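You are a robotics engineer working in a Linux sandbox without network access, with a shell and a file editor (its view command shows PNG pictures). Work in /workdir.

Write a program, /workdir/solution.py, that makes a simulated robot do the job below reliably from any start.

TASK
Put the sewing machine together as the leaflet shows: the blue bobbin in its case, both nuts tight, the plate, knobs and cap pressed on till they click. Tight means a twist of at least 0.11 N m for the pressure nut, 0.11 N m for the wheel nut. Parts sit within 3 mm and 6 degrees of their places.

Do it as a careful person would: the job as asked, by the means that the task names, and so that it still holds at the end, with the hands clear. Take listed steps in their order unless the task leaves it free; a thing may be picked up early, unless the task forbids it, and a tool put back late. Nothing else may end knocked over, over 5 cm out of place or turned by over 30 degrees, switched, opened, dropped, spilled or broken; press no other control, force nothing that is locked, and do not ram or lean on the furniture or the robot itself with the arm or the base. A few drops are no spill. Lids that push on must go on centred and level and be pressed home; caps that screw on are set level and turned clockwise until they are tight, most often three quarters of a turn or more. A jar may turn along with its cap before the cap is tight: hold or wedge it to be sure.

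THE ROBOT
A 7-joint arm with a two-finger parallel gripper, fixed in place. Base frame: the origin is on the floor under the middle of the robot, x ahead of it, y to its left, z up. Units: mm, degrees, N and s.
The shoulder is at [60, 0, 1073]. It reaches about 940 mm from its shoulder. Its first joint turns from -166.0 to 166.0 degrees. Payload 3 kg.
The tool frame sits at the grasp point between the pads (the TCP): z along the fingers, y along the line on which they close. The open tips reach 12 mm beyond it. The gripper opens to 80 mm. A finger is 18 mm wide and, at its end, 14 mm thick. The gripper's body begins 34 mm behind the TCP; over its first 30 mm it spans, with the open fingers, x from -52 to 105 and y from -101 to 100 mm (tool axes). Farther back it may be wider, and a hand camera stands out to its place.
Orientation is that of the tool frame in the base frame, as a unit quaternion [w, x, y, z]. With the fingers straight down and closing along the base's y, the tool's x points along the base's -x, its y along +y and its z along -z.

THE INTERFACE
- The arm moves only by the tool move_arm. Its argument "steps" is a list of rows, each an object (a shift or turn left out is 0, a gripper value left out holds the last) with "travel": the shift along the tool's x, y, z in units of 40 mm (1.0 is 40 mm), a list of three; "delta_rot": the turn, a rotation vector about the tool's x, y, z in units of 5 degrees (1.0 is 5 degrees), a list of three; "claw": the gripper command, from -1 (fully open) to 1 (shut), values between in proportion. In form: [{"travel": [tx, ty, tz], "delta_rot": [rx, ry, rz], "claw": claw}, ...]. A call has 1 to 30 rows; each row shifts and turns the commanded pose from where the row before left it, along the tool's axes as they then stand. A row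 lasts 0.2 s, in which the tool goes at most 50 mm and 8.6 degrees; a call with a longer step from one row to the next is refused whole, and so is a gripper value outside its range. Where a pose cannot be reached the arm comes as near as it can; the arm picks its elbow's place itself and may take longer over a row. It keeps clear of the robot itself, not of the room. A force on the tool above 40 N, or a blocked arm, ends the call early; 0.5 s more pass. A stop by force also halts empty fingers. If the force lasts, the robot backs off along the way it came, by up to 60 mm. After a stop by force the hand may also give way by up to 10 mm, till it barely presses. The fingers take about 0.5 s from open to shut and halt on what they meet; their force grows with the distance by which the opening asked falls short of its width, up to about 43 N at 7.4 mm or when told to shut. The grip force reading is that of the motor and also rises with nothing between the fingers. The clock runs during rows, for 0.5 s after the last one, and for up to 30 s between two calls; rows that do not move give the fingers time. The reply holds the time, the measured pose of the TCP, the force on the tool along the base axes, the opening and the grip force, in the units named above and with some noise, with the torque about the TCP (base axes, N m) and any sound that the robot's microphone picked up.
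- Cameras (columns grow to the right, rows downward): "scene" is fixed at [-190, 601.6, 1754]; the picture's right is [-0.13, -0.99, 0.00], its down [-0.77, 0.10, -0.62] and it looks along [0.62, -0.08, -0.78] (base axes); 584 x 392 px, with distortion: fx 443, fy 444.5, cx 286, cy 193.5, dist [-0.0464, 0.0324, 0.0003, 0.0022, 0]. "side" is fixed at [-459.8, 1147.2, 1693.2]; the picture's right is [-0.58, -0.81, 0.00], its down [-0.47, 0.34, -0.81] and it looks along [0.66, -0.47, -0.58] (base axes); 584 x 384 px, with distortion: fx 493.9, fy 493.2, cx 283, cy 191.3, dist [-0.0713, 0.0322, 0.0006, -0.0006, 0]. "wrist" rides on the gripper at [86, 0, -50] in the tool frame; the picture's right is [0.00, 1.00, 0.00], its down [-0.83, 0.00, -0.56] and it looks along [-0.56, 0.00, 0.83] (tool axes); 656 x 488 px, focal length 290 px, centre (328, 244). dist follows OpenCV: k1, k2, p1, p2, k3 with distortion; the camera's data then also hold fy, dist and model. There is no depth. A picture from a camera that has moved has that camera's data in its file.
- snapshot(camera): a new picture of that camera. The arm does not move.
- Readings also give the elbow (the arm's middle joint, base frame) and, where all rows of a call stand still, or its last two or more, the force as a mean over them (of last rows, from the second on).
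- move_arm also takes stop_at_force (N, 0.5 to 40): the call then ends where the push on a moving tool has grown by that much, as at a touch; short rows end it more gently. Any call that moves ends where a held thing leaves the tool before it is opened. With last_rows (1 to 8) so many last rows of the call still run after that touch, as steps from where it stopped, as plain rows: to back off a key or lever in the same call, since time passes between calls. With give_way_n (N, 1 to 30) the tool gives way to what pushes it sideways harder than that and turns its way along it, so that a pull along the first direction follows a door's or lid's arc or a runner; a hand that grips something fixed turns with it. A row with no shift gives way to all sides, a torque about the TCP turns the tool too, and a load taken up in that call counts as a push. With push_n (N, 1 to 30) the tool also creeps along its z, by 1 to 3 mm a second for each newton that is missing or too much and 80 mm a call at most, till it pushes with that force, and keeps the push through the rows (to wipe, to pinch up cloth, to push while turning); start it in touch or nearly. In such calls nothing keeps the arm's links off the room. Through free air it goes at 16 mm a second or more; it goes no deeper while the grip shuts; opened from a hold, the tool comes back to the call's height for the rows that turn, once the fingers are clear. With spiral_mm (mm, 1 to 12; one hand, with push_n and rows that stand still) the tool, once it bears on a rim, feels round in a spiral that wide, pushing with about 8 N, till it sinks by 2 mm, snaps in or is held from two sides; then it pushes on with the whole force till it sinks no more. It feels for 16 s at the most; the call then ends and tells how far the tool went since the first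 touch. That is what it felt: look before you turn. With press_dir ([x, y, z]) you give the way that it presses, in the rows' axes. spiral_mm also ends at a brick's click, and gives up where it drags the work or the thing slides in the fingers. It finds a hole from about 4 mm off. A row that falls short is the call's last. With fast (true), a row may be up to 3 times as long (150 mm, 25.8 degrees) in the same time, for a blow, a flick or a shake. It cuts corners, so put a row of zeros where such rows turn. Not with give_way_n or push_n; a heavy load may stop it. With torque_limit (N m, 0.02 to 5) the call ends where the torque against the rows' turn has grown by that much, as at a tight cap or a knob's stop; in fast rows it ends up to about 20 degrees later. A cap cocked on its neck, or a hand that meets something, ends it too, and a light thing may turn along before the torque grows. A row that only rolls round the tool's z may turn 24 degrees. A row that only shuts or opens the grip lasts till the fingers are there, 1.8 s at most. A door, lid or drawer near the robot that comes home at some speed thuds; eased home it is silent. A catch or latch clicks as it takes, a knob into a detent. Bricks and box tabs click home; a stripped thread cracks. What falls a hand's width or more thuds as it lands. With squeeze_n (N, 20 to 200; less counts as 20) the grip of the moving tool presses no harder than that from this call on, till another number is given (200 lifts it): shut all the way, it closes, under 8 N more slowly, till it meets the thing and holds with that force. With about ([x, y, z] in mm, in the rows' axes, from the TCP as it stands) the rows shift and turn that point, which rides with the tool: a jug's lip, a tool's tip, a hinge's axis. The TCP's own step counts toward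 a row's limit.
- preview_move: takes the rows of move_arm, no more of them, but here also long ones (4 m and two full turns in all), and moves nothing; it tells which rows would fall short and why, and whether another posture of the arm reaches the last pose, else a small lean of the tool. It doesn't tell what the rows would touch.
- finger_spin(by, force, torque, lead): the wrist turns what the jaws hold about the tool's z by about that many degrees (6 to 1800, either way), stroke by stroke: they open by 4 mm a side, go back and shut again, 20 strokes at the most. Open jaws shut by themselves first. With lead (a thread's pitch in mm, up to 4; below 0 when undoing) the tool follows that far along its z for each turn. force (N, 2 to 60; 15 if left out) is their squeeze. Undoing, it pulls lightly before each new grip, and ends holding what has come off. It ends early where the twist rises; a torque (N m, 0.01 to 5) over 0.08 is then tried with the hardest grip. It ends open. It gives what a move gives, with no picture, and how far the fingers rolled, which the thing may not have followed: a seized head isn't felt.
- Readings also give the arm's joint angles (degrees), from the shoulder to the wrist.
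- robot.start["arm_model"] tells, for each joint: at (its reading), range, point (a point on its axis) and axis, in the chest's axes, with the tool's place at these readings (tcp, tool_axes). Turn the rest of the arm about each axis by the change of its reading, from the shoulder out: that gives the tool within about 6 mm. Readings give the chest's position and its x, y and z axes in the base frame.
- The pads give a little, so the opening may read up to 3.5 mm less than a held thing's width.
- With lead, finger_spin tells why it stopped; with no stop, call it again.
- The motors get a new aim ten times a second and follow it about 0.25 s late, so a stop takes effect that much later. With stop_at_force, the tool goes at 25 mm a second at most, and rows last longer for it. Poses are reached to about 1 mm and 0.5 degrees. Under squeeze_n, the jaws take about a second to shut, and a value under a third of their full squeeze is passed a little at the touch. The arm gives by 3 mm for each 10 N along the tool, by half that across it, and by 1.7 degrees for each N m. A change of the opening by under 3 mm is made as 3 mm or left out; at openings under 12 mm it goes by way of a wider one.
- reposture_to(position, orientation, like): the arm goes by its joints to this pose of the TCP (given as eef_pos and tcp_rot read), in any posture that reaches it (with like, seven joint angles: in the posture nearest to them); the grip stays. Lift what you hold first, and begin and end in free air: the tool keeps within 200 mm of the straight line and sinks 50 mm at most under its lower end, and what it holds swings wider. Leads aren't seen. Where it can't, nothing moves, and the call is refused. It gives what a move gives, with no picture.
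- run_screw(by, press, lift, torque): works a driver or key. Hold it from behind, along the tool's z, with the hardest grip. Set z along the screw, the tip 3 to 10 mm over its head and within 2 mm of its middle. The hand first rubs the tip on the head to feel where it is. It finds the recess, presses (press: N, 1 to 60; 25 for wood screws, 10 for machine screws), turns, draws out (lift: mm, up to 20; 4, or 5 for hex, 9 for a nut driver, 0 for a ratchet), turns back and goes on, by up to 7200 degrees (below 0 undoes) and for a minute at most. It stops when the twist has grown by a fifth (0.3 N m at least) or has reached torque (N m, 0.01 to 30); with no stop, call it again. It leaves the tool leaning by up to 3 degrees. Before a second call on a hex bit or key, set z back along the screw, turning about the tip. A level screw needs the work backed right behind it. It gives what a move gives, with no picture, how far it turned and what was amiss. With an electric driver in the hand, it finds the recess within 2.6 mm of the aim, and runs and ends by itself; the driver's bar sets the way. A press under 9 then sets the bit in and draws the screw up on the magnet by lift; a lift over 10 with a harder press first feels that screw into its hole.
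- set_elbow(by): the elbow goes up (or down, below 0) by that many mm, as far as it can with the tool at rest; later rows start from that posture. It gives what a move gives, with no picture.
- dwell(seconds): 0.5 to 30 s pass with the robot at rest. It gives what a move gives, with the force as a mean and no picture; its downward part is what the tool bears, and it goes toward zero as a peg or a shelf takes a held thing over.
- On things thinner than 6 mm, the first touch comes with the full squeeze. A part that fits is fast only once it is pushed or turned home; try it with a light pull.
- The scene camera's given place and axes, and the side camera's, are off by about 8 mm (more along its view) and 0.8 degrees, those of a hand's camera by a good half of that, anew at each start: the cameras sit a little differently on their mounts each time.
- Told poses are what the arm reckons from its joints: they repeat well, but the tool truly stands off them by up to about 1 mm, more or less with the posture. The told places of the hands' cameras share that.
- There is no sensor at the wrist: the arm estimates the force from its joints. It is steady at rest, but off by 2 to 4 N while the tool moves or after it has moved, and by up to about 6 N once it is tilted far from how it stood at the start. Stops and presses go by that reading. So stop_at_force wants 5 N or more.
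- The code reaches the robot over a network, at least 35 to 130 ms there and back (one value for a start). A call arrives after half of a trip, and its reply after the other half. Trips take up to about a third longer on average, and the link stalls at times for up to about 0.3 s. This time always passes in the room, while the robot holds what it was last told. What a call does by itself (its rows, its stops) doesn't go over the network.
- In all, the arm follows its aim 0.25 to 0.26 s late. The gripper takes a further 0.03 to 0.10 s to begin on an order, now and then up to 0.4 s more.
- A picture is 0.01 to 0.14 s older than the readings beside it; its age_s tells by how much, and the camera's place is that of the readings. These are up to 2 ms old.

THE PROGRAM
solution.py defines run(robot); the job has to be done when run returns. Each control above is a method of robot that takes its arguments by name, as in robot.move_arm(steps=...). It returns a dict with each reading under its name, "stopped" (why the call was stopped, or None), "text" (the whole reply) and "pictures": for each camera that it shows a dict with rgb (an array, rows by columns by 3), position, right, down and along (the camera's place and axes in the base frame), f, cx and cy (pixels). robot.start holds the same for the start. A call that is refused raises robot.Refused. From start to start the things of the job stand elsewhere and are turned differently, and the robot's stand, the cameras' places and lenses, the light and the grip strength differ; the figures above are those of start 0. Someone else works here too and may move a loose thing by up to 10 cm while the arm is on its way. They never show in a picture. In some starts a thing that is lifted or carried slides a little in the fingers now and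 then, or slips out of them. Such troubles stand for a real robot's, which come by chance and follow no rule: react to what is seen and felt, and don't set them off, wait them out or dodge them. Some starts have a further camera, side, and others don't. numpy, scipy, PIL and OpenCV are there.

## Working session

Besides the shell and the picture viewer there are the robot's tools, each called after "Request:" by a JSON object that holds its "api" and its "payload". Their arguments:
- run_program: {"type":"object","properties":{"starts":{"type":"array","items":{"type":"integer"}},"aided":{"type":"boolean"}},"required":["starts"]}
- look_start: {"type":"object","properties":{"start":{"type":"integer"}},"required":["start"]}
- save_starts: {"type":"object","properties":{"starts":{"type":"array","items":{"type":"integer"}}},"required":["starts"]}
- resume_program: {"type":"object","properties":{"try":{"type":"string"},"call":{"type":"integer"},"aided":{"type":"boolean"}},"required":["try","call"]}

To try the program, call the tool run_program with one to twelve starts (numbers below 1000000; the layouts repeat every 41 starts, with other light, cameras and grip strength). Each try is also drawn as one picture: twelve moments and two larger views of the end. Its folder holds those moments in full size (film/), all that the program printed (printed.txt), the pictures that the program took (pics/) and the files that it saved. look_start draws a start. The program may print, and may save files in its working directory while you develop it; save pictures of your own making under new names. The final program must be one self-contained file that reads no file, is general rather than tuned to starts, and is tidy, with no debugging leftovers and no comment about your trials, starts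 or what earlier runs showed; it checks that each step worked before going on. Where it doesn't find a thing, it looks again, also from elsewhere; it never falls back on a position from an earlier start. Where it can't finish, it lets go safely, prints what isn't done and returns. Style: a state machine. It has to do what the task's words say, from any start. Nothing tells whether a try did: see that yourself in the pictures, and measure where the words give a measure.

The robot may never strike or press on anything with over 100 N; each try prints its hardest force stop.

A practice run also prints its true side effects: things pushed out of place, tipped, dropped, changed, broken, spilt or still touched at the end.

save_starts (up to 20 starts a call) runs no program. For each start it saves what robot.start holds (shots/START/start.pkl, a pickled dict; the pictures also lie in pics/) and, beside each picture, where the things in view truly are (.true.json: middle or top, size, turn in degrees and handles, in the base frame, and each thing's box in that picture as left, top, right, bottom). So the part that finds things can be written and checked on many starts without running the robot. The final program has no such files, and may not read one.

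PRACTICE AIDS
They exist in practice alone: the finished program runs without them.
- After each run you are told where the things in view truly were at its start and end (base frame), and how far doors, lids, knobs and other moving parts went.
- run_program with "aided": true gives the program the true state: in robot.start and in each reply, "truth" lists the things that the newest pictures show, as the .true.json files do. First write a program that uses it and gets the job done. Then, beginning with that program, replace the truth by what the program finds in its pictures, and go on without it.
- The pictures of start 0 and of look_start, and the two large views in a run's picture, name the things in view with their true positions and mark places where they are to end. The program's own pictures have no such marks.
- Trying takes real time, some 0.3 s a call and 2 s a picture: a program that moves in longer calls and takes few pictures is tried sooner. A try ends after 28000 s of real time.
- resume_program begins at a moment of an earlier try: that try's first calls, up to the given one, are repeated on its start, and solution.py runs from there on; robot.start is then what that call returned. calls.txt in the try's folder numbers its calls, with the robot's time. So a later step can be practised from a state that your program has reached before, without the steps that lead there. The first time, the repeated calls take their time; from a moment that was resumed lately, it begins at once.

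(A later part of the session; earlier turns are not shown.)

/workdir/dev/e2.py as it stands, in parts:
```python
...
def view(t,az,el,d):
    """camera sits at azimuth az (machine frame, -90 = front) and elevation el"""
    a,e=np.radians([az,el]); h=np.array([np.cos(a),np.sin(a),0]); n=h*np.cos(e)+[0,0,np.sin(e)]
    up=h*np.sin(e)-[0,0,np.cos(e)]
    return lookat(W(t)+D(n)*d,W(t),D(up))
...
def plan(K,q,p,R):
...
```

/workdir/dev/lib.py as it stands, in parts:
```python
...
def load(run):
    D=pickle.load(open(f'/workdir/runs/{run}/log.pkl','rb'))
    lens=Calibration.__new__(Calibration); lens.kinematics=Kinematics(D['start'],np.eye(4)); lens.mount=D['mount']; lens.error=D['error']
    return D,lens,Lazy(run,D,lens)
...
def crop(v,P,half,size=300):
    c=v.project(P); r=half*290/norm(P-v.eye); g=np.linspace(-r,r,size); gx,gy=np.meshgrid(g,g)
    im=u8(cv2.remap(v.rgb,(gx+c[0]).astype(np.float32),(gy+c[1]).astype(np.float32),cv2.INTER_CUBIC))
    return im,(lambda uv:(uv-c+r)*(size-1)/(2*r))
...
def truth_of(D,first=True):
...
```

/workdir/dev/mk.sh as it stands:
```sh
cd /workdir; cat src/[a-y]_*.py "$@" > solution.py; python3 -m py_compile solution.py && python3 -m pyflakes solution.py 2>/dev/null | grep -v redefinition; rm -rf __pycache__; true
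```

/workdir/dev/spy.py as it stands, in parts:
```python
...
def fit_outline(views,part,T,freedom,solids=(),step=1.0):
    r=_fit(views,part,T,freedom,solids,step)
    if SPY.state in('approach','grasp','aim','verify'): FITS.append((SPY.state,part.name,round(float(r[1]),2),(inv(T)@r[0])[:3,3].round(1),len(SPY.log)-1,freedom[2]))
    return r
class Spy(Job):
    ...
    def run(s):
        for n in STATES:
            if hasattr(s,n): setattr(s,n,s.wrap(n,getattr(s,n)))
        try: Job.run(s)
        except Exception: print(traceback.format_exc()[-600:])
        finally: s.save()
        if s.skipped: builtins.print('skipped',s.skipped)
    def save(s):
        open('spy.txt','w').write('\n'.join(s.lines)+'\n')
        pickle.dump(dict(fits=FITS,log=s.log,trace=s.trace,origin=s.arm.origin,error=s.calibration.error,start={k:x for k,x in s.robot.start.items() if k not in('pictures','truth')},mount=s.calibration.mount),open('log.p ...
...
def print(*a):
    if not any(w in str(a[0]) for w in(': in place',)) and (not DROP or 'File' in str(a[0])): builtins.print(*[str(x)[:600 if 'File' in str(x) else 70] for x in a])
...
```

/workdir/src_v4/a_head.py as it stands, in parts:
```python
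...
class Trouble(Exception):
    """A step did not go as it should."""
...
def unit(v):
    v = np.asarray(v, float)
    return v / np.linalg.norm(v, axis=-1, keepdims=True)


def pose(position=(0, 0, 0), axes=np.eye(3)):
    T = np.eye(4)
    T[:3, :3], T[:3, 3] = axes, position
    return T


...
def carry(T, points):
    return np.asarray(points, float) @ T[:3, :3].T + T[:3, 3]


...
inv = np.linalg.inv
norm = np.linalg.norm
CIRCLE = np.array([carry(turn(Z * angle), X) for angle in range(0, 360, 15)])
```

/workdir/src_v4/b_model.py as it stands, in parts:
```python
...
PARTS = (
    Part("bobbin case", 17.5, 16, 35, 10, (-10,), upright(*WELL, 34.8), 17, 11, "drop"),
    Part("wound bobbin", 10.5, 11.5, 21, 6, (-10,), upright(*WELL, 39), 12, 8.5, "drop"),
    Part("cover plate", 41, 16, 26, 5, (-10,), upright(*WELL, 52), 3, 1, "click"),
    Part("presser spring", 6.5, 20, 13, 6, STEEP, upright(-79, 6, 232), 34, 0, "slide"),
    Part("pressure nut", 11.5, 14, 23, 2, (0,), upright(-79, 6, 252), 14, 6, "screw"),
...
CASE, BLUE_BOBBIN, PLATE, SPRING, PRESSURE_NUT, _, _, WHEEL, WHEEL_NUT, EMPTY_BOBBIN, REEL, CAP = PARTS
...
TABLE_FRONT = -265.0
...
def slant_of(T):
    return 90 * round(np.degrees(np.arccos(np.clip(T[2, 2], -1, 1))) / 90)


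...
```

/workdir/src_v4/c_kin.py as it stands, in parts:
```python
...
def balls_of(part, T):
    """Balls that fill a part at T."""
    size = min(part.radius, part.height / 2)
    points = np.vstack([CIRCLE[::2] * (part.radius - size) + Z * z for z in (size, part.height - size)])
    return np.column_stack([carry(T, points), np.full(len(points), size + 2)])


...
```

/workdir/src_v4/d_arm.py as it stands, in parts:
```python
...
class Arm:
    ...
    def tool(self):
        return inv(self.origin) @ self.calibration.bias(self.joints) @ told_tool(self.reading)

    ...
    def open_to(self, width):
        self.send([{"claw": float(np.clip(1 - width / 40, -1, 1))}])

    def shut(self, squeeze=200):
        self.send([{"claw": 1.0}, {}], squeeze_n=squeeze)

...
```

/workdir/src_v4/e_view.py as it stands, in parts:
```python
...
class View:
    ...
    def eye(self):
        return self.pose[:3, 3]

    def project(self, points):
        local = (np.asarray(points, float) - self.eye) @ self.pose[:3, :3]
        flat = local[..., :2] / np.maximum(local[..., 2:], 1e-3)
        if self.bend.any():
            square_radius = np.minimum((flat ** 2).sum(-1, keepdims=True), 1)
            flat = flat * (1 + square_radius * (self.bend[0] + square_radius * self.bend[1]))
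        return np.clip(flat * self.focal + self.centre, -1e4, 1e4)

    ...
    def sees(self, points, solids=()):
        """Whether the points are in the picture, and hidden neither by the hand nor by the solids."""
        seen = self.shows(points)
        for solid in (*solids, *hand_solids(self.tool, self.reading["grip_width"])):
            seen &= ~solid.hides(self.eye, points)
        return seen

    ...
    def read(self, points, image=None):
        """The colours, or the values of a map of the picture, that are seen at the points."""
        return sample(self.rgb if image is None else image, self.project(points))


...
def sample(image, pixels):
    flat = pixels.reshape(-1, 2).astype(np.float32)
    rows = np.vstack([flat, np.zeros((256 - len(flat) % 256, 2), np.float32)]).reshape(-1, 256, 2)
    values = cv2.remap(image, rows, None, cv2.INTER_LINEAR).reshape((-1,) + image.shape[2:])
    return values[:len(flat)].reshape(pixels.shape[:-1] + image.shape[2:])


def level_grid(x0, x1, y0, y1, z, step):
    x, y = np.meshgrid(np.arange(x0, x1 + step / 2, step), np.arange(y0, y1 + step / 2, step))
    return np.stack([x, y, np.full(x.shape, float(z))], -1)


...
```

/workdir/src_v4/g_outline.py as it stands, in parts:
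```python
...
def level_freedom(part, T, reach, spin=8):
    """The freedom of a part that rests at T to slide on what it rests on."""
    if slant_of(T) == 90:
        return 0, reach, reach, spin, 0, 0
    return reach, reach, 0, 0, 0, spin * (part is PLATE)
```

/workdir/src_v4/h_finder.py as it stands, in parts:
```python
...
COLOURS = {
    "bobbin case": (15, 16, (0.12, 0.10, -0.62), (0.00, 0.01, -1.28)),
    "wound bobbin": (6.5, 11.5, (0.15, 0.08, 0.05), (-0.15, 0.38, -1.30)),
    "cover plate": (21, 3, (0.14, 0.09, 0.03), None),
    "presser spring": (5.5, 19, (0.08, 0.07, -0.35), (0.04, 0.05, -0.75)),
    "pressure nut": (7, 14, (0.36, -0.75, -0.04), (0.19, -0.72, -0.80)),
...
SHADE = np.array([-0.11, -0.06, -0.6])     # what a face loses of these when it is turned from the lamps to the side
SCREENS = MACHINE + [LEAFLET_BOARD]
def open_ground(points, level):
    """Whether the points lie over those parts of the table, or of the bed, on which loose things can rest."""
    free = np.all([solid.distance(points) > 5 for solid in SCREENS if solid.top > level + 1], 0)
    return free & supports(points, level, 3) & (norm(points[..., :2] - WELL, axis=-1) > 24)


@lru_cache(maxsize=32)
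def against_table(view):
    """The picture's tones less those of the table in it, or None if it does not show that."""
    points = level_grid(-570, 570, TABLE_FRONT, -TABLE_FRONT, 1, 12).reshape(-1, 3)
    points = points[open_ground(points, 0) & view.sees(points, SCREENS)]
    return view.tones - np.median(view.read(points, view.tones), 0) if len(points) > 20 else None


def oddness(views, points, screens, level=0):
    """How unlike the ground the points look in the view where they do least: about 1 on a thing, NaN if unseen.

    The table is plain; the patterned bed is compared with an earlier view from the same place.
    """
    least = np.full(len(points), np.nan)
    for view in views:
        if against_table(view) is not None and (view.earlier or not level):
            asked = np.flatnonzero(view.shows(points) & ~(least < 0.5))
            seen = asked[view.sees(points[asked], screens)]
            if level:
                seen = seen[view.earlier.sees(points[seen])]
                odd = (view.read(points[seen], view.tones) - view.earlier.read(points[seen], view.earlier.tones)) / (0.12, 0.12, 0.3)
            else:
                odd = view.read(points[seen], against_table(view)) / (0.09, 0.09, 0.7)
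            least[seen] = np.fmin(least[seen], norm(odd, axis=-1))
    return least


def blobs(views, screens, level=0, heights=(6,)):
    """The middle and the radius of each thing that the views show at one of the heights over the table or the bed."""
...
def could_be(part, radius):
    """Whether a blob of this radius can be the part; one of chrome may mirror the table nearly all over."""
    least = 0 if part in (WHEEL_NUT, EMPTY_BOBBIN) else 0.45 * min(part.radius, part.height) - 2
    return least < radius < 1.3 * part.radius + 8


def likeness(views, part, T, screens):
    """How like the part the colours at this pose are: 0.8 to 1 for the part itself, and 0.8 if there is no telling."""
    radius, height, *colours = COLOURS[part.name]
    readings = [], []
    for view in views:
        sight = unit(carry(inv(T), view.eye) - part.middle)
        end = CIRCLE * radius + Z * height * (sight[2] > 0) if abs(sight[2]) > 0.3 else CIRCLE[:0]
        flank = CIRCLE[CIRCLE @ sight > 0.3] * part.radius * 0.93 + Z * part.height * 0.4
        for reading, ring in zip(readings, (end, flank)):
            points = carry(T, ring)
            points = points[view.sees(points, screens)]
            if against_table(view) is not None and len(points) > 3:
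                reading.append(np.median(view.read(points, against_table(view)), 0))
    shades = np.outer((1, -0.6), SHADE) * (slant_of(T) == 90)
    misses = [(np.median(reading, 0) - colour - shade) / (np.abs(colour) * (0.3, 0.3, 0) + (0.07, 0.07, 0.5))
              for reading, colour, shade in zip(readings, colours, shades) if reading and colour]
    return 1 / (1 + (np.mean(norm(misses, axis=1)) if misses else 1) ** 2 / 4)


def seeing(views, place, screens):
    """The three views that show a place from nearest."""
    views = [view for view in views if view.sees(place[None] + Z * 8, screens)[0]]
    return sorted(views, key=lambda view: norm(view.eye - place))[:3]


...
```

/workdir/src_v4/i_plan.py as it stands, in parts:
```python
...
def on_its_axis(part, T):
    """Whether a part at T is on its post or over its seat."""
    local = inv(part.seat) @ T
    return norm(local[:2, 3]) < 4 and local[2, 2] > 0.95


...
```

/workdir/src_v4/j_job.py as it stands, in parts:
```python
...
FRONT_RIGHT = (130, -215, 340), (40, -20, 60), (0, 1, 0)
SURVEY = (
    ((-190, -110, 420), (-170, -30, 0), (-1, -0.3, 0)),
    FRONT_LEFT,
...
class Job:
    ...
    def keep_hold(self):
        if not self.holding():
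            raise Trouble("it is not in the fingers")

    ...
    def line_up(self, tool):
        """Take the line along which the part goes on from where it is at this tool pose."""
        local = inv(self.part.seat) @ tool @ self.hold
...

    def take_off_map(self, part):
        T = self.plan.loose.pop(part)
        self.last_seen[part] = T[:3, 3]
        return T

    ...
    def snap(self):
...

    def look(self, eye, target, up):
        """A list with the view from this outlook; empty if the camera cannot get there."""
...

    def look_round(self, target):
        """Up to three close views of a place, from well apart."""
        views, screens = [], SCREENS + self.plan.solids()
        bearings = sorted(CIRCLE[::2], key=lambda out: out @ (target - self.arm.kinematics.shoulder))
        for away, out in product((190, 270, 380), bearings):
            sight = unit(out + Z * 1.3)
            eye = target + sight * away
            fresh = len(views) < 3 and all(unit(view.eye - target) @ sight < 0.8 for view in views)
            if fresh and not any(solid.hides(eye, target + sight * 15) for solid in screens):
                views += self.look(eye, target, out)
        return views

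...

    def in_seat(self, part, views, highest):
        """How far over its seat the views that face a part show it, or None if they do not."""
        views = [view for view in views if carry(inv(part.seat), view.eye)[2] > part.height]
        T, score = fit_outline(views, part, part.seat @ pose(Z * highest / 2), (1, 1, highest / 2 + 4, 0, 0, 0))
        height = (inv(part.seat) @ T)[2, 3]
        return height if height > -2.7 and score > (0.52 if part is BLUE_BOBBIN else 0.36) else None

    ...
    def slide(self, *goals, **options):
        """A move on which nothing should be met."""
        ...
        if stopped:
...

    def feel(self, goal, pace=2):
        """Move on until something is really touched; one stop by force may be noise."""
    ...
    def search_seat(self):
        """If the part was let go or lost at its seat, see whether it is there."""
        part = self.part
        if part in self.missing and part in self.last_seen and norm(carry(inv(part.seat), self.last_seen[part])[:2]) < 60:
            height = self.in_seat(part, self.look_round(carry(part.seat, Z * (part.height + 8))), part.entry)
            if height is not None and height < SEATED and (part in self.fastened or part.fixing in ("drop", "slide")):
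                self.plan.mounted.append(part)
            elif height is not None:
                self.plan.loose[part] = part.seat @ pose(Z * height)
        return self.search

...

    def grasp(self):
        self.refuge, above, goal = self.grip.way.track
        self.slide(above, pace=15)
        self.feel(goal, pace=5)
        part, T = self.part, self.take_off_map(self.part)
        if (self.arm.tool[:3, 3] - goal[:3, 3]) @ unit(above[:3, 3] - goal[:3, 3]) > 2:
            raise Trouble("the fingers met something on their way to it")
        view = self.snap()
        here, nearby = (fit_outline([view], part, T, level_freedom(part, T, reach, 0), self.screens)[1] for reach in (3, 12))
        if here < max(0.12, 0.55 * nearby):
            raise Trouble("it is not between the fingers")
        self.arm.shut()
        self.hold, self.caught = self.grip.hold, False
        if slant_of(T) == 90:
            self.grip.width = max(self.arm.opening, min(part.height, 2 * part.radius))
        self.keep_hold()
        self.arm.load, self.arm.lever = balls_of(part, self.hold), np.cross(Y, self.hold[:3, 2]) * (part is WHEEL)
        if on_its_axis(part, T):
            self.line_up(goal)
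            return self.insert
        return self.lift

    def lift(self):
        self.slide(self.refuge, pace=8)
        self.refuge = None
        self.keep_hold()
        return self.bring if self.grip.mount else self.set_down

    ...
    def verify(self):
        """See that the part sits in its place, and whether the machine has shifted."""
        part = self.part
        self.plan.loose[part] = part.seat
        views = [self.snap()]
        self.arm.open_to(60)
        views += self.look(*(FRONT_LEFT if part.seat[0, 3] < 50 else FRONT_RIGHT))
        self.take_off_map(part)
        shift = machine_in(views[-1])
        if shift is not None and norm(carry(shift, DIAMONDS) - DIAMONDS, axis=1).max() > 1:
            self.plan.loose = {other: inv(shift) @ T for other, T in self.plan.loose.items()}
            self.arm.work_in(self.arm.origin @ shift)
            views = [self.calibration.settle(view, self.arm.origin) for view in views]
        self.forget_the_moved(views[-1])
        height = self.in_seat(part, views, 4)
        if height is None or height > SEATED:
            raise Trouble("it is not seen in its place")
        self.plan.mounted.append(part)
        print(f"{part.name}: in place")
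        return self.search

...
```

```bash
cd /workdir; cat src/e_view.py; cat > dev/b1.py <<'E'
exec(open('/workdir/dev/lib.py').read())
D,lens,V=load(sys.argv[1]); views=[V[k] for k,l in enumerate(D['log']) if l['name']=='survey']
tr=truth_of(D); ims=[]
for q in (BLUE_BOBBIN,EMPTY_BOBBIN):
    place=tr[q][:3,3]; near=seeing(views,place,SCREENS)
    for p in (BLUE_BOBBIN,EMPTY_BOBBIN):
        T,s=fit_outline(near,p,pose(place),level_freedom(p,np.eye(4),10,90),SCREENS,1.5)
        print('true',q.name,'as',p.name,'%.2f'%s,'like %.2f'%likeness(near,p,T,SCREENS),(T[:3,3]-place).round(1),[round(np.degrees(np.arcsin(unit(v.eye-place)[2]))) for v in near])
    ims.append(np.hstack([crop(v,place+Z*6,18,200)[0] for v in views]))
ks=[k for k,l in enumerate(D['log']) if l['name'].endswith('wound bobbin')][:5]
row=[crop(V[k],(V[k].tool@V[k].log['hold'])[:3,3]+Z*6 if V[k].log['hold'] is not None else (D['log'][ks[0]]['loose']['wound bobbin'][:3,3] if 'verify' not in V[k].name else BLUE_BOBBIN.seat[:3,3])+Z*6,18,200)[0] for k in ks]
row+= [row[0]*0]*(len(views)-len(row)); ims.append(np.hstack(row))
from PIL import Image
Image.fromarray(np.vstack(ims)).save('/tmp/o.png')
E
python3 dev/b1.py 032_start32
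```

```text
# ---------------------------------------------------------------- pictures

def told_pose(picture):
    return pose(picture["position"], square(np.column_stack([picture[k] for k in ("right", "down", "along")])))


class View:
    """A picture, and the pose of the camera that took it."""

    def __init__(self, picture, reading=None):
        self.rgb = picture["rgb"].astype(np.float32)
        self.focal = np.array([picture["f"], picture.get("fy", picture["f"])])
        self.centre = np.array([picture["cx"], picture["cy"]], float)
        self.bend = np.array(picture.get("dist", np.zeros(5)), float)
        self.told = self.pose = told_pose(picture)
        self.reading = reading  # the arm's, for a picture of the wrist camera
        self.tool = None
        self.earlier = None     # a view from the same place before any part was moved

    @property
    def eye(self):
        return self.pose[:3, 3]

    def project(self, points):
        local = (np.asarray(points, float) - self.eye) @ self.pose[:3, :3]
        flat = local[..., :2] / np.maximum(local[..., 2:], 1e-3)
        if self.bend.any():
            square_radius = np.minimum((flat ** 2).sum(-1, keepdims=True), 1)
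            flat = flat * (1 + square_radius * (self.bend[0] + square_radius * self.bend[1]))
        return np.clip(flat * self.focal + self.centre, -1e4, 1e4)

    def on_level(self, pixel, z):
        """Where the ray through a pixel meets the level z, or None."""
        flat = (np.asarray(pixel) - self.centre) / self.focal
        ray = self.pose[:3, :3] @ (*flat / (1 + self.bend[0] * flat @ flat), 1)
        reach = (z - self.eye[2]) / ray[2]
        return self.eye + ray * reach if 0 < reach < 2500 else None

    def shows(self, points, margin=2):
        pixels = self.project(points)
        return ((pixels > margin) & (pixels < np.array(self.rgb.shape[1::-1]) - 1 - margin)).all(-1)

    def sees(self, points, solids=()):
        """Whether the points are in the picture, and hidden neither by the hand nor by the solids."""
        seen = self.shows(points)
        for solid in (*solids, *hand_solids(self.tool, self.reading["grip_width"])):
            seen &= ~solid.hides(self.eye, points)
        return seen

    @cached_property
    def tones(self):
        """The redness, blueness and lightness at each pixel, as logarithms."""
        r, g, b = np.moveaxis(np.log(cv2.GaussianBlur(self.rgb, (0, 0), 0.7) + 10), -1, 0)
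        return np.stack([r - g, b - g, g], -1)

    @cached_property
    def slopes(self):
        """The colour gradients' products xx, xy and yy at each pixel."""
        soft = cv2.GaussianBlur(np.sqrt(self.rgb + 8) * 22, (0, 0), 0.6)
        dx, dy = (cv2.Scharr(soft, cv2.CV_32F, *order, scale=1 / 32) for order in ((1, 0), (0, 1)))
        return np.dstack([(dx * dx).sum(2), (dx * dy).sum(2), (dy * dy).sum(2)])

    def read(self, points, image=None):
        """The colours, or the values of a map of the picture, that are seen at the points."""
        return sample(self.rgb if image is None else image, self.project(points))


def hand_solids(tool, opening):
    spans = ((9.5, 7.5, 2, 11), (11, 13, -15, 8), (12, 22, -31, 10))
    body = Solid(tool @ pose(Z * -45), (31, 105, 14))
    return [body] + [Solid(tool @ pose((0, side * (opening / 2 + thick - 0.5), z)), (wide, thick, long))
                     for side in (-1, 1) for wide, thick, z, long in spans]


def sample(image, pixels):
    flat = pixels.reshape(-1, 2).astype(np.float32)
    rows = np.vstack([flat, np.zeros((256 - len(flat) % 256, 2), np.float32)]).reshape(-1, 256, 2)
    values = cv2.remap(image, rows, None, cv2.INTER_LINEAR).reshape((-1,) + image.shape[2:])
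    return values[:len(flat)].reshape(pixels.shape[:-1] + image.shape[2:])


def level_grid(x0, x1, y0, y1, z, step):
    x, y = np.meshgrid(np.arange(x0, x1 + step / 2, step), np.arange(y0, y1 + step / 2, step))
    return np.stack([x, y, np.full(x.shape, float(z))], -1)


def summit(before, at, after):
    """Where a parabola through three values has its top, from the middle one."""
    return (before - after) / (2 * np.minimum(before - 2 * at + after, -1e-9))


class Calibration:
    """What is found to differ from the told values: the wrist camera's place and turn, and the joints' zeros."""
    SPREAD = np.repeat((5, 0.5, 0.07), (3, 3, 7))

    def __init__(self, start):
        self.kinematics = Kinematics(start, np.eye(4))
        self.mount = inv(told_tool(start)) @ told_pose(start["pictures"]["wrist"])
        self.error = np.zeros(13)

    @property
    def in_tool(self):
        return self.mount @ pose(self.error[:3]) @ turn(self.error[3:6])

    def bias(self, q):
        """What takes the told pose of the tool to its true one in this posture, in the base frame."""
        told, true = self.kinematics.forward(np.array([q, q + self.error[6:]]))
        return true @ inv(told)

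    def settle(self, view, origin):
        """Give a view its pose, and that of the tool, in the frame `origin`."""
        told = pose(view.reading["eef_pos"], view.told[:3, :3] @ self.mount[:3, :3].T)
        view.tool = inv(origin) @ self.bias(view.reading["joint angles"]) @ told
        view.pose = view.tool @ self.in_tool
        return view

    def tool_for(self, eye, target, up):
        """The tool pose from which the camera looks at a target."""
        ahead = unit(np.subtract(target, eye))
        return aimed(eye, ahead, np.cross(ahead, up)) @ inv(self.in_tool)

true wound bobbin as wound bobbin 0.72 like 0.48 [0.4 0.2 0. ] [80, 73, 66]
true wound bobbin as empty bobbin 0.73 like 0.92 [0.3 0.3 0. ] [80, 73, 66]
true empty bobbin as wound bobbin 0.67 like 0.54 [0.8 0.5 0. ] [78, 58, 78]
true empty bobbin as empty bobbin 0.69 like 0.98 [0.8 0.4 0. ] [78, 58, 78]
```

View /tmp/o.png

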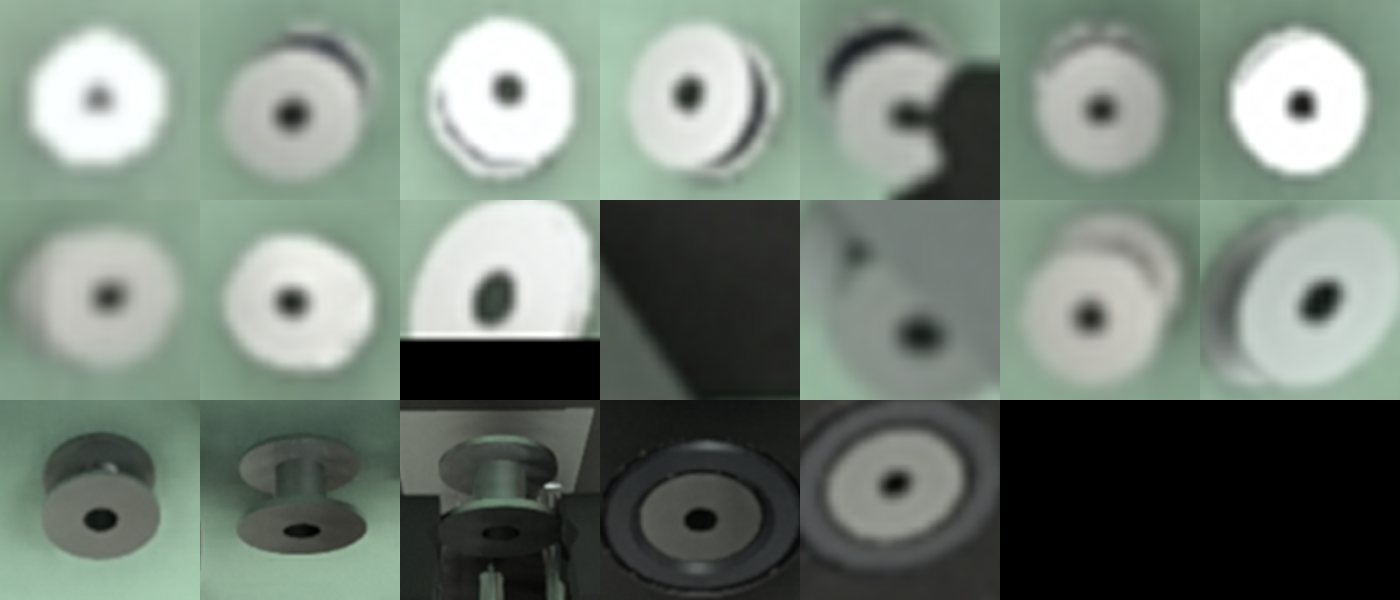

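```bash
cd /workdir; python3 - <<'E'
p='src/h_finder.py'; s=open(p).read()
a=s.index('@lru_cache(maxsize=32)'); b=s.index('def oddness')
s=s[:a]+s[b:]
s=s.replace("if against_table(view) is not None and (view.earlier or not level):","if view.table is not None and (view.earlier or not level):")
s=s.replace("""            if level:
                seen = seen[view.earlier.sees(points[seen])]
                odd = (view.read(points[seen], view.tones) - view.earlier.read(points[seen], view.earlier.tones)) / (0.12, 0.12, 0.3)
            else:
                odd = view.read(points[seen], against_table(view)) / (0.09, 0.09, 0.7)
""","""            if level:
                seen = seen[view.earlier.sees(points[seen])]
                odd = (view.tones_at(points[seen]) - view.earlier.tones_at(points[seen])) / (0.12, 0.12, 0.3)
            else:
                odd = (view.tones_at(points[seen]) - view.table) / (0.09, 0.09, 0.7)
""")
s=s.replace("""            if against_table(view) is not None and len(points) > 3:
                reading.append(np.median(view.read(points, against_table(view)), 0))
""","""            if view.table is not None and len(points) > 3:
                reading.append(np.median(view.tones_at(points), 0) - view.table)
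""")
open(p,'w').write(s)
p='src/e_view.py'; s=open(p).read()
s=s.replace('''    @cached_property
    def slopes(self):''','''    @cached_property
    def table(self):
        """The tones of the table, or None if the picture does not show it."""
        points = level_grid(-570, 570, TABLE_FRONT, -TABLE_FRONT, 1, 12).reshape(-1, 3)
        points = points[open_ground(points, 0) & self.sees(points, SCREENS)]
        return np.median(self.tones_at(points), 0) if len(points) > 20 else None

    @cached_property
    def slopes(self):''')
s=s.replace('''        return sample(self.rgb if image is None else image, self.project(points))
''','''        return sample(self.rgb if image is None else image, self.project(points))

    def tones_at(self, points):
        return self.read(points, self.tones)
''')
open(p,'w').write(s)
E
grep -n "lru_cache\|against_table" src/* dev/*.py | head
cat > dev/b2.py <<'E'
exec(open('/workdir/dev/lib.py').read())
import resource
for run in sys.argv[1:]:
    try: D,lens,V=load(run)
    except Exception: continue
    views=[V[k] for k,l in enumerate(D['log']) if l['name']=='survey']
    tr=truth_of(D); o=run[4:]+' survey'
    L=[]
    for q in (BLUE_BOBBIN,EMPTY_BOBBIN):
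        if q not in tr: continue
        place=tr[q][:3,3]; near=seeing(views,place,SCREENS)
        al=[v for v in views if v.sees(place[None]+Z*8,SCREENS)[0]]
        o+=' | '+' '.join('%.2f/%.2f'%(likeness(vs,BLUE_BOBBIN,tr[q],SCREENS),likeness(vs,EMPTY_BOBBIN,tr[q],SCREENS)) for vs in (near,al))
    for q in (BLUE_BOBBIN,EMPTY_BOBBIN):
      for st in ('approach','grasp'):
        ks=[k for k,l in enumerate(D['log']) if l['name']==st+' '+q.name][-1:]
        for k in ks:
            v=V[k]; T=D['log'][k-(st=='grasp')]['loose'][q.name]; T,_=fit_outline([v],q,T,(4,4,0,0,0,0),SCREENS)
            o+=f' {st[0]}{q.name[0]} %.2f/%.2f e%.0f'%(likeness([v],BLUE_BOBBIN,T,SCREENS),likeness([v],EMPTY_BOBBIN,T,SCREENS),np.degrees(np.arcsin(unit(v.eye-T[:3,3])[2])))
    print(o)
print(resource.getrusage(resource.RUSAGE_SELF).ru_maxrss/1e3)
E
python3 dev/b2.py $(cd runs; ls -d 030_* 032_*)
```

```text
src/a_head.py:11:from functools import cached_property, lru_cache
dev/i3.py:11:            if against_table(view) is not None and len(P)>3: r.append(np.median(view.read(P,against_table(view)),0))
start16 survey | 0.94/0.35 0.93/0.60 | 0.53/0.99 0.55/1.00 aw 0.64/0.19 e48 gw 0.59/0.18 e29 ae 0.59/0.89 e53 ge 0.52/0.89 e36
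start18 survey | 0.72/0.68 0.65/0.80 | 0.54/0.98 0.50/0.96 aw 0.61/0.18 e51 gw 0.54/0.16 e32 ae 0.58/0.70 e55 ge 0.40/0.83 e39
start19 survey | 0.93/0.45 0.87/0.57 | 0.53/0.98 0.53/0.98 aw 0.70/0.21 e49 gw 0.58/0.18 e29 ae 0.58/0.72 e54 ge 0.46/0.83 e36
start20 survey | 0.89/0.50 0.89/0.63 | 0.48/0.95 0.50/0.98 aw 0.74/0.22 e50 gw 0.66/0.20 e30 ae 0.54/0.61 e55 ge 0.36/0.66 e37
start21 survey | 0.69/0.89 0.69/0.89 | 0.50/0.95 0.56/0.99 aw 0.76/0.23 e51 gw 0.57/0.17 e31 ae 0.50/0.63 e64 ge 0.41/0.57 e52
start8 survey | 0.95/0.34 0.90/0.63 | 0.45/0.89 0.42/0.84 aw 0.62/0.18 e48 gw 0.58/0.17 e28 ae 0.56/0.78 e53 ge 0.45/0.89 e35
start22 survey | 0.94/0.53 0.83/0.63 | 0.44/0.86 0.43/0.84 aw 0.66/0.19 e49 gw 0.51/0.15 e31 ae 0.46/0.45 e74 ge 0.37/0.44 e67
start30 survey | 0.75/0.70 0.72/0.80 | 0.56/0.99 0.51/0.97 aw 0.78/0.23 e51 gw 0.59/0.17 e32 ae 0.49/0.56 e56 ge 0.37/0.66 e39
start31 survey | 0.92/0.38 0.69/0.73 | 0.55/1.00 0.55/1.00 aw 0.67/0.19 e50 gw 0.56/0.16 e29 ae 0.55/0.81 e54 ge 0.49/0.93 e36
start32 survey | 0.48/0.92 0.51/0.95 | 0.54/0.98 0.48/0.95 aw 0.54/0.78 e49 gw 0.41/0.68 e27 ae 0.66/0.20 e53 ge 0.66/0.19 e34
start33 survey | 0.75/0.77 0.60/0.91 | 0.52/0.91 0.52/0.94 aw 0.61/0.18 e49 gw 0.60/0.18 e30 ae 0.57/0.74 e54 ge 0.44/0.86 e37
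start34 survey | 0.71/0.59 0.58/0.79 | 0.49/0.92 0.51/0.96 aw 0.67/0.19 e50 gw 0.61/0.18 e29 ae 0.52/0.82 e54 ge 0.45/0.89 e36
start35 survey | 0.85/0.56 0.71/0.77 | 0.53/0.98 0.46/0.92 aw 0.64/0.19 e50 gw 0.46/0.15 e28 ae 0.50/0.60 e54 ge 0.42/0.65 e35
205.068
```

```bash
cd /workdir; python3 - <<'E'
p='src/h_finder.py'; s=open(p).read()
a=s.index('def likeness'); b=s.index('def seeing')
s=s[:a]+'''def colours_of(views, part, T, screens):
    """The tones, against the table's, of the end and of the flank of a part at T; None for one that is not seen."""
    radius, height = COLOURS[part.name][:2]
    readings = [], []
    for view in views:
        sight = unit(carry(inv(T), view.eye) - part.middle)
        end = CIRCLE * radius + Z * height * (sight[2] > 0) if abs(sight[2]) > 0.3 else CIRCLE[:0]
        flank = CIRCLE[CIRCLE @ sight > 0.3] * part.radius * 0.93 + Z * part.height * 0.4
        for reading, ring in zip(readings, (end, flank)):
            points = carry(T, ring)
            points = points[view.sees(points, screens)]
            if view.table is not None and len(points) > 3:
                reading.append(np.median(view.tones_at(points), 0) - view.table)
    return [np.median(reading, 0) if reading else None for reading in readings]


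def likeness(views, part, T, screens):
    """How like the part the colours at this pose are: 0.8 to 1 for the part itself, and 0.8 if there is no telling."""
    shades = np.outer((1, -0.6), SHADE) * (slant_of(T) == 90)
    misses = [(seen - colour - shade) / (np.abs(colour) * (0.3, 0.3, 0) + (0.07, 0.07, 0.5))
              for seen, colour, shade in zip(colours_of(views, part, T, screens), COLOURS[part.name][2:], shades)
              if seen is not None and colour]
    return 1 / (1 + (np.mean(norm(misses, axis=1)) if misses else 1) ** 2 / 4)


def which_bobbin(view, T, screens):
    """Which of the two bobbins is at T, or None if the view does not look in between its flanges."""
    flank = colours_of([view], BLUE_BOBBIN, T, screens)[1]
    if flank is None or abs(unit(view.eye - T[:3, 3]) @ T[:3, 2]) > 0.8:
        return None
    return BLUE_BOBBIN if flank[1] > 0.33 else EMPTY_BOBBIN


'''+s[b:]
open(p,'w').write(s)
E
sed -i 's/from functools import cached_property, lru_cache/from functools import cached_property/' src/a_head.py
cat > dev/b2.py <<'E'
exec(open('/workdir/dev/lib.py').read())
for run in sys.argv[1:]:
    try: D,lens,V=load(run)
    except Exception: continue
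    o=run[4:]
    for q in (BLUE_BOBBIN,EMPTY_BOBBIN):
        ks=[k for k,l in enumerate(D['log']) if l['name']=='grasp '+q.name]
        for k in ks:
            v=V[k]; T=D['log'][k-1]['loose'][q.name]; T,_=fit_outline([v],q,T,level_freedom(q,T,4),SCREENS)
            w=which_bobbin(v,T,SCREENS)
            o+=f' | {q.name[0]} s{slant_of(T)} {colours_of([v],BLUE_BOBBIN,T,SCREENS)[1]} {w and w.name[0]}'
    print(o)
E
python3 dev/b2.py $(cd runs; ls -d 030_* 032_*)
```

```text
start16 | w s0 [-0.35  0.62 -1.11] w | e s0 [ 0.12  0.05 -0.69] e
start18 | w s0 [-0.33  0.62 -1.46] w | e s0 [ 0.12  0.11 -0.16] e
start19 | w s0 [-0.37  0.62 -1.13] w | e s0 [ 0.14  0.05 -0.69] e
start20 | w s0 [-0.32  0.56 -1.47] w | e s0 [ 0.17  0.07 -0.73] e
start21 | w s0 [-0.39  0.61 -1.37] w | e s0 [ 0.11  0.06 -1.15] e
start8 | w s0 [-0.35  0.64 -1.21] w | e s0 [ 0.16  0.06 -0.45] e
start22 | w s0 [-0.32  0.62 -1.39] w | e s0 [ 0.1   0.06 -1.44] None
start30 | w s0 [-0.37  0.62 -1.4 ] w | e s0 [ 0.16  0.05 -0.79] e
start31 | w s0 [-0.36  0.65 -1.52] w | e s0 [ 0.14  0.06 -0.48] e
start32 | w s0 [ 0.12  0.05 -0.85] e | e s0 [-0.27  0.56 -1.5 ] w
start33 | w s0 [-0.33  0.56 -1.47] w | e s0 [ 0.18  0.05 -0.44] e
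start34 | w s0 [-0.34  0.63 -1.37] w | e s0 [ 0.18  0.05 -0.38] e
start35 | w s0 [-0.39  0.62 -1.31] w | e s0 [ 0.13  0.05 -0.96] e
```

```bash
cd /workdir; python3 - <<'E'
p='src/j_job.py'; s=open(p).read()
a=s.index('    def grasp(self):'); b=s.index('    def lift(self):')
s=s[:a]+'''    def grasp(self):
        self.refuge, above, goal = self.grip.way.track
        self.slide(above, pace=15)
        self.feel(goal, pace=5)
        part, T = self.part, self.take_off_map(self.part)
        if (self.arm.tool[:3, 3] - goal[:3, 3]) @ unit(above[:3, 3] - goal[:3, 3]) > 2:
            raise Trouble("the fingers met something on their way to it")
        self.check_between_fingers(T)
        self.arm.shut()
        self.hold, self.caught = self.grip.hold, False
        if slant_of(T) == 90:
            self.grip.width = max(self.arm.opening, min(part.height, 2 * part.radius))
        self.keep_hold()
        self.arm.load, self.arm.lever = balls_of(part, self.hold), np.cross(Y, self.hold[:3, 2]) * (part is WHEEL)
        if on_its_axis(part, T):
            self.line_up(goal)
            return self.insert
        return self.lift

'''+s[b:]
s=s.replace('''    def in_seat(self, part''','''    def check_between_fingers(self, T):
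        """See that the part is still at T and, if it is a bobbin, that it is the right one of the two."""
        part, view = self.part, self.snap()
        here, nearby = (fit_outline([view], part, T, level_freedom(part, T, reach, 0), self.screens)[1] for reach in (3, 12))
        if here < max(0.12, 0.55 * nearby):
            raise Trouble("it is not between the fingers")
        seen = part in (BLUE_BOBBIN, EMPTY_BOBBIN) and not on_its_axis(part, T) and which_bobbin(view, T, self.screens)
        if seen and seen is not part:
            if seen in self.plan.loose:
                self.plan.loose[part] = self.plan.loose[seen]
            if seen in self.to_do:
                self.plan.loose[seen] = T
            raise Trouble(f"the {seen.name} was taken for it")

    def in_seat(self, part''')
s=s.replace('''    def look_round(self, target):
        """Up to three close views of a place, from well apart."""''','''    def look_round(self, target, facing=Z):
        """Up to three close views of a place that faces that way, from well apart."""''')
s=s.replace("fresh = len(views) < 3 and all(","fresh = len(views) < 3 and sight @ facing > 0.1 and all(")
s=s.replace("""            height = self.in_seat(part, self.look_round(carry(part.seat, Z * (part.height + 8))), part.entry)
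""","""            views = self.look_round(carry(part.seat, Z * (part.height + 8)), facing=part.seat[:3, 2])
            height = self.in_seat(part, views, part.entry)
""")
s=s.replace("""        self.arm.open_to(60)
        views += self.look(*(FRONT""","""        self.arm.open_to(60)
        if part in (WHEEL, WHEEL_NUT):
            views += self.look(*WHEEL_END)
        views += self.look(*(FRONT""")
s=s.replace("SURVEY = (\n","WHEEL_END = (280, -120, 350), (200, 0, 200), (0, 1, 0)\nSURVEY = (\n")
open(p,'w').write(s)
E
cat > dev/b3.py <<'E'
exec(open('/workdir/dev/lib.py').read())
for run in sys.argv[1:]:
    try: D,lens,V=load(run)
    except Exception: continue
    views=[V[k] for k,l in enumerate(D['log']) if l['name']=='survey']
    tr=truth_of(D); parts=PARTS; screens=SCREENS; things=blobs(views,screens)
    poses, scores = {}, np.zeros((len(things), len(parts)))
    for (i, (place, radius)), (k, part) in product(enumerate(things), enumerate(parts)):
        if could_be(part, radius):
            near, reach = seeing(views, place, screens), 6 + part.height / 4 + part.radius / 6
            poses[i, k], score = fit_outline(near, part, pose(place), level_freedom(part, np.eye(4), reach, 90), screens, 1.5)
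            scores[i, k] = np.nan_to_num(score) * likeness(near, part, poses[i, k], screens)
    S=scores**2; I,K=linear_sum_assignment(S,maximize=True); tot=S[I,K].sum(); o=[]
    for i,k in zip(I,K):
        S2=S.copy(); S2[i,k]=-9; a,b=linear_sum_assignment(S2,maximize=True)
        o.append((round(tot-S2[a,b].sum(),2),parts[k].name,round(scores[i,k],2)))
    print(run[4:],len(things),[f'{m} {n} {s}' for m,n,s in sorted(o) if 'bobbin' not in n or 'case' in n][:3])
E
python3 dev/b3.py $(cd runs; ls -d 030_* 031_* 032_*)
```

```text
start16 12 ['0.35 reel cap 0.59', '0.35 wheel nut 0.54', '0.53 presser spring 0.55']
start18 12 ['0.29 reel cap 0.59', '0.29 wheel nut 0.46', '0.5 cover plate 0.57']
start19 12 ['0.39 reel cap 0.65', '0.39 wheel nut 0.47', '0.43 cover plate 0.51']
start20 13 ['0.17 wheel nut 0.43', '0.21 cover plate 0.48', '0.25 presser spring 0.52']
start21 12 ['0.23 reel cap 0.56', '0.23 wheel nut 0.45', '0.44 presser spring 0.57']
start8 12 ['0.29 presser spring 0.46', '0.29 wheel nut 0.4', '0.33 reel cap 0.64']
start2 12 ['0.38 reel cap 0.62', '0.38 wheel nut 0.62', '0.6 cover plate 0.52']
start8 12 ['0.33 presser spring 0.49', '0.33 reel cap 0.64', '0.33 wheel nut 0.4']
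start22 12 ['0.36 reel cap 0.6', '0.36 wheel nut 0.57', '0.4 presser spring 0.46']
start30 12 ['0.28 reel cap 0.57', '0.28 wheel nut 0.48', '0.39 cover plate 0.44']
start31 12 ['0.32 reel cap 0.62', '0.32 wheel nut 0.44', '0.38 cover plate 0.5']
start32 12 ['0.33 reel cap 0.64', '0.36 cover plate 0.5', '0.37 wheel nut 0.59']
start33 12 ['0.2 reel cap 0.5', '0.2 wheel nut 0.44', '0.24 presser spring 0.44']
start34 12 ['0.5 reel cap 0.65', '0.5 wheel nut 0.57', '0.6 stitch knob 0.6']
start35 12 ['0.52 reel cap 0.67', '0.52 wheel nut 0.6', '0.63 cover plate 0.57']
```

```bash
cd /workdir; python3 - <<'E'
p='dev/spy.py'; s=open(p).read()
s=s.replace("        if s.skipped:","        import resource; u=resource.getrusage(resource.RUSAGE_SELF); builtins.print('rss %.0f cpu %.0f'%(u.ru_maxrss/1e3,u.ru_utime+u.ru_stime))\n        if s.skipped:")
open(p,'w').write(s)
E
rm -rf runs/032_start26/.link; sh dev/mk.sh dev/spy.py
```

```text
(no output)
```

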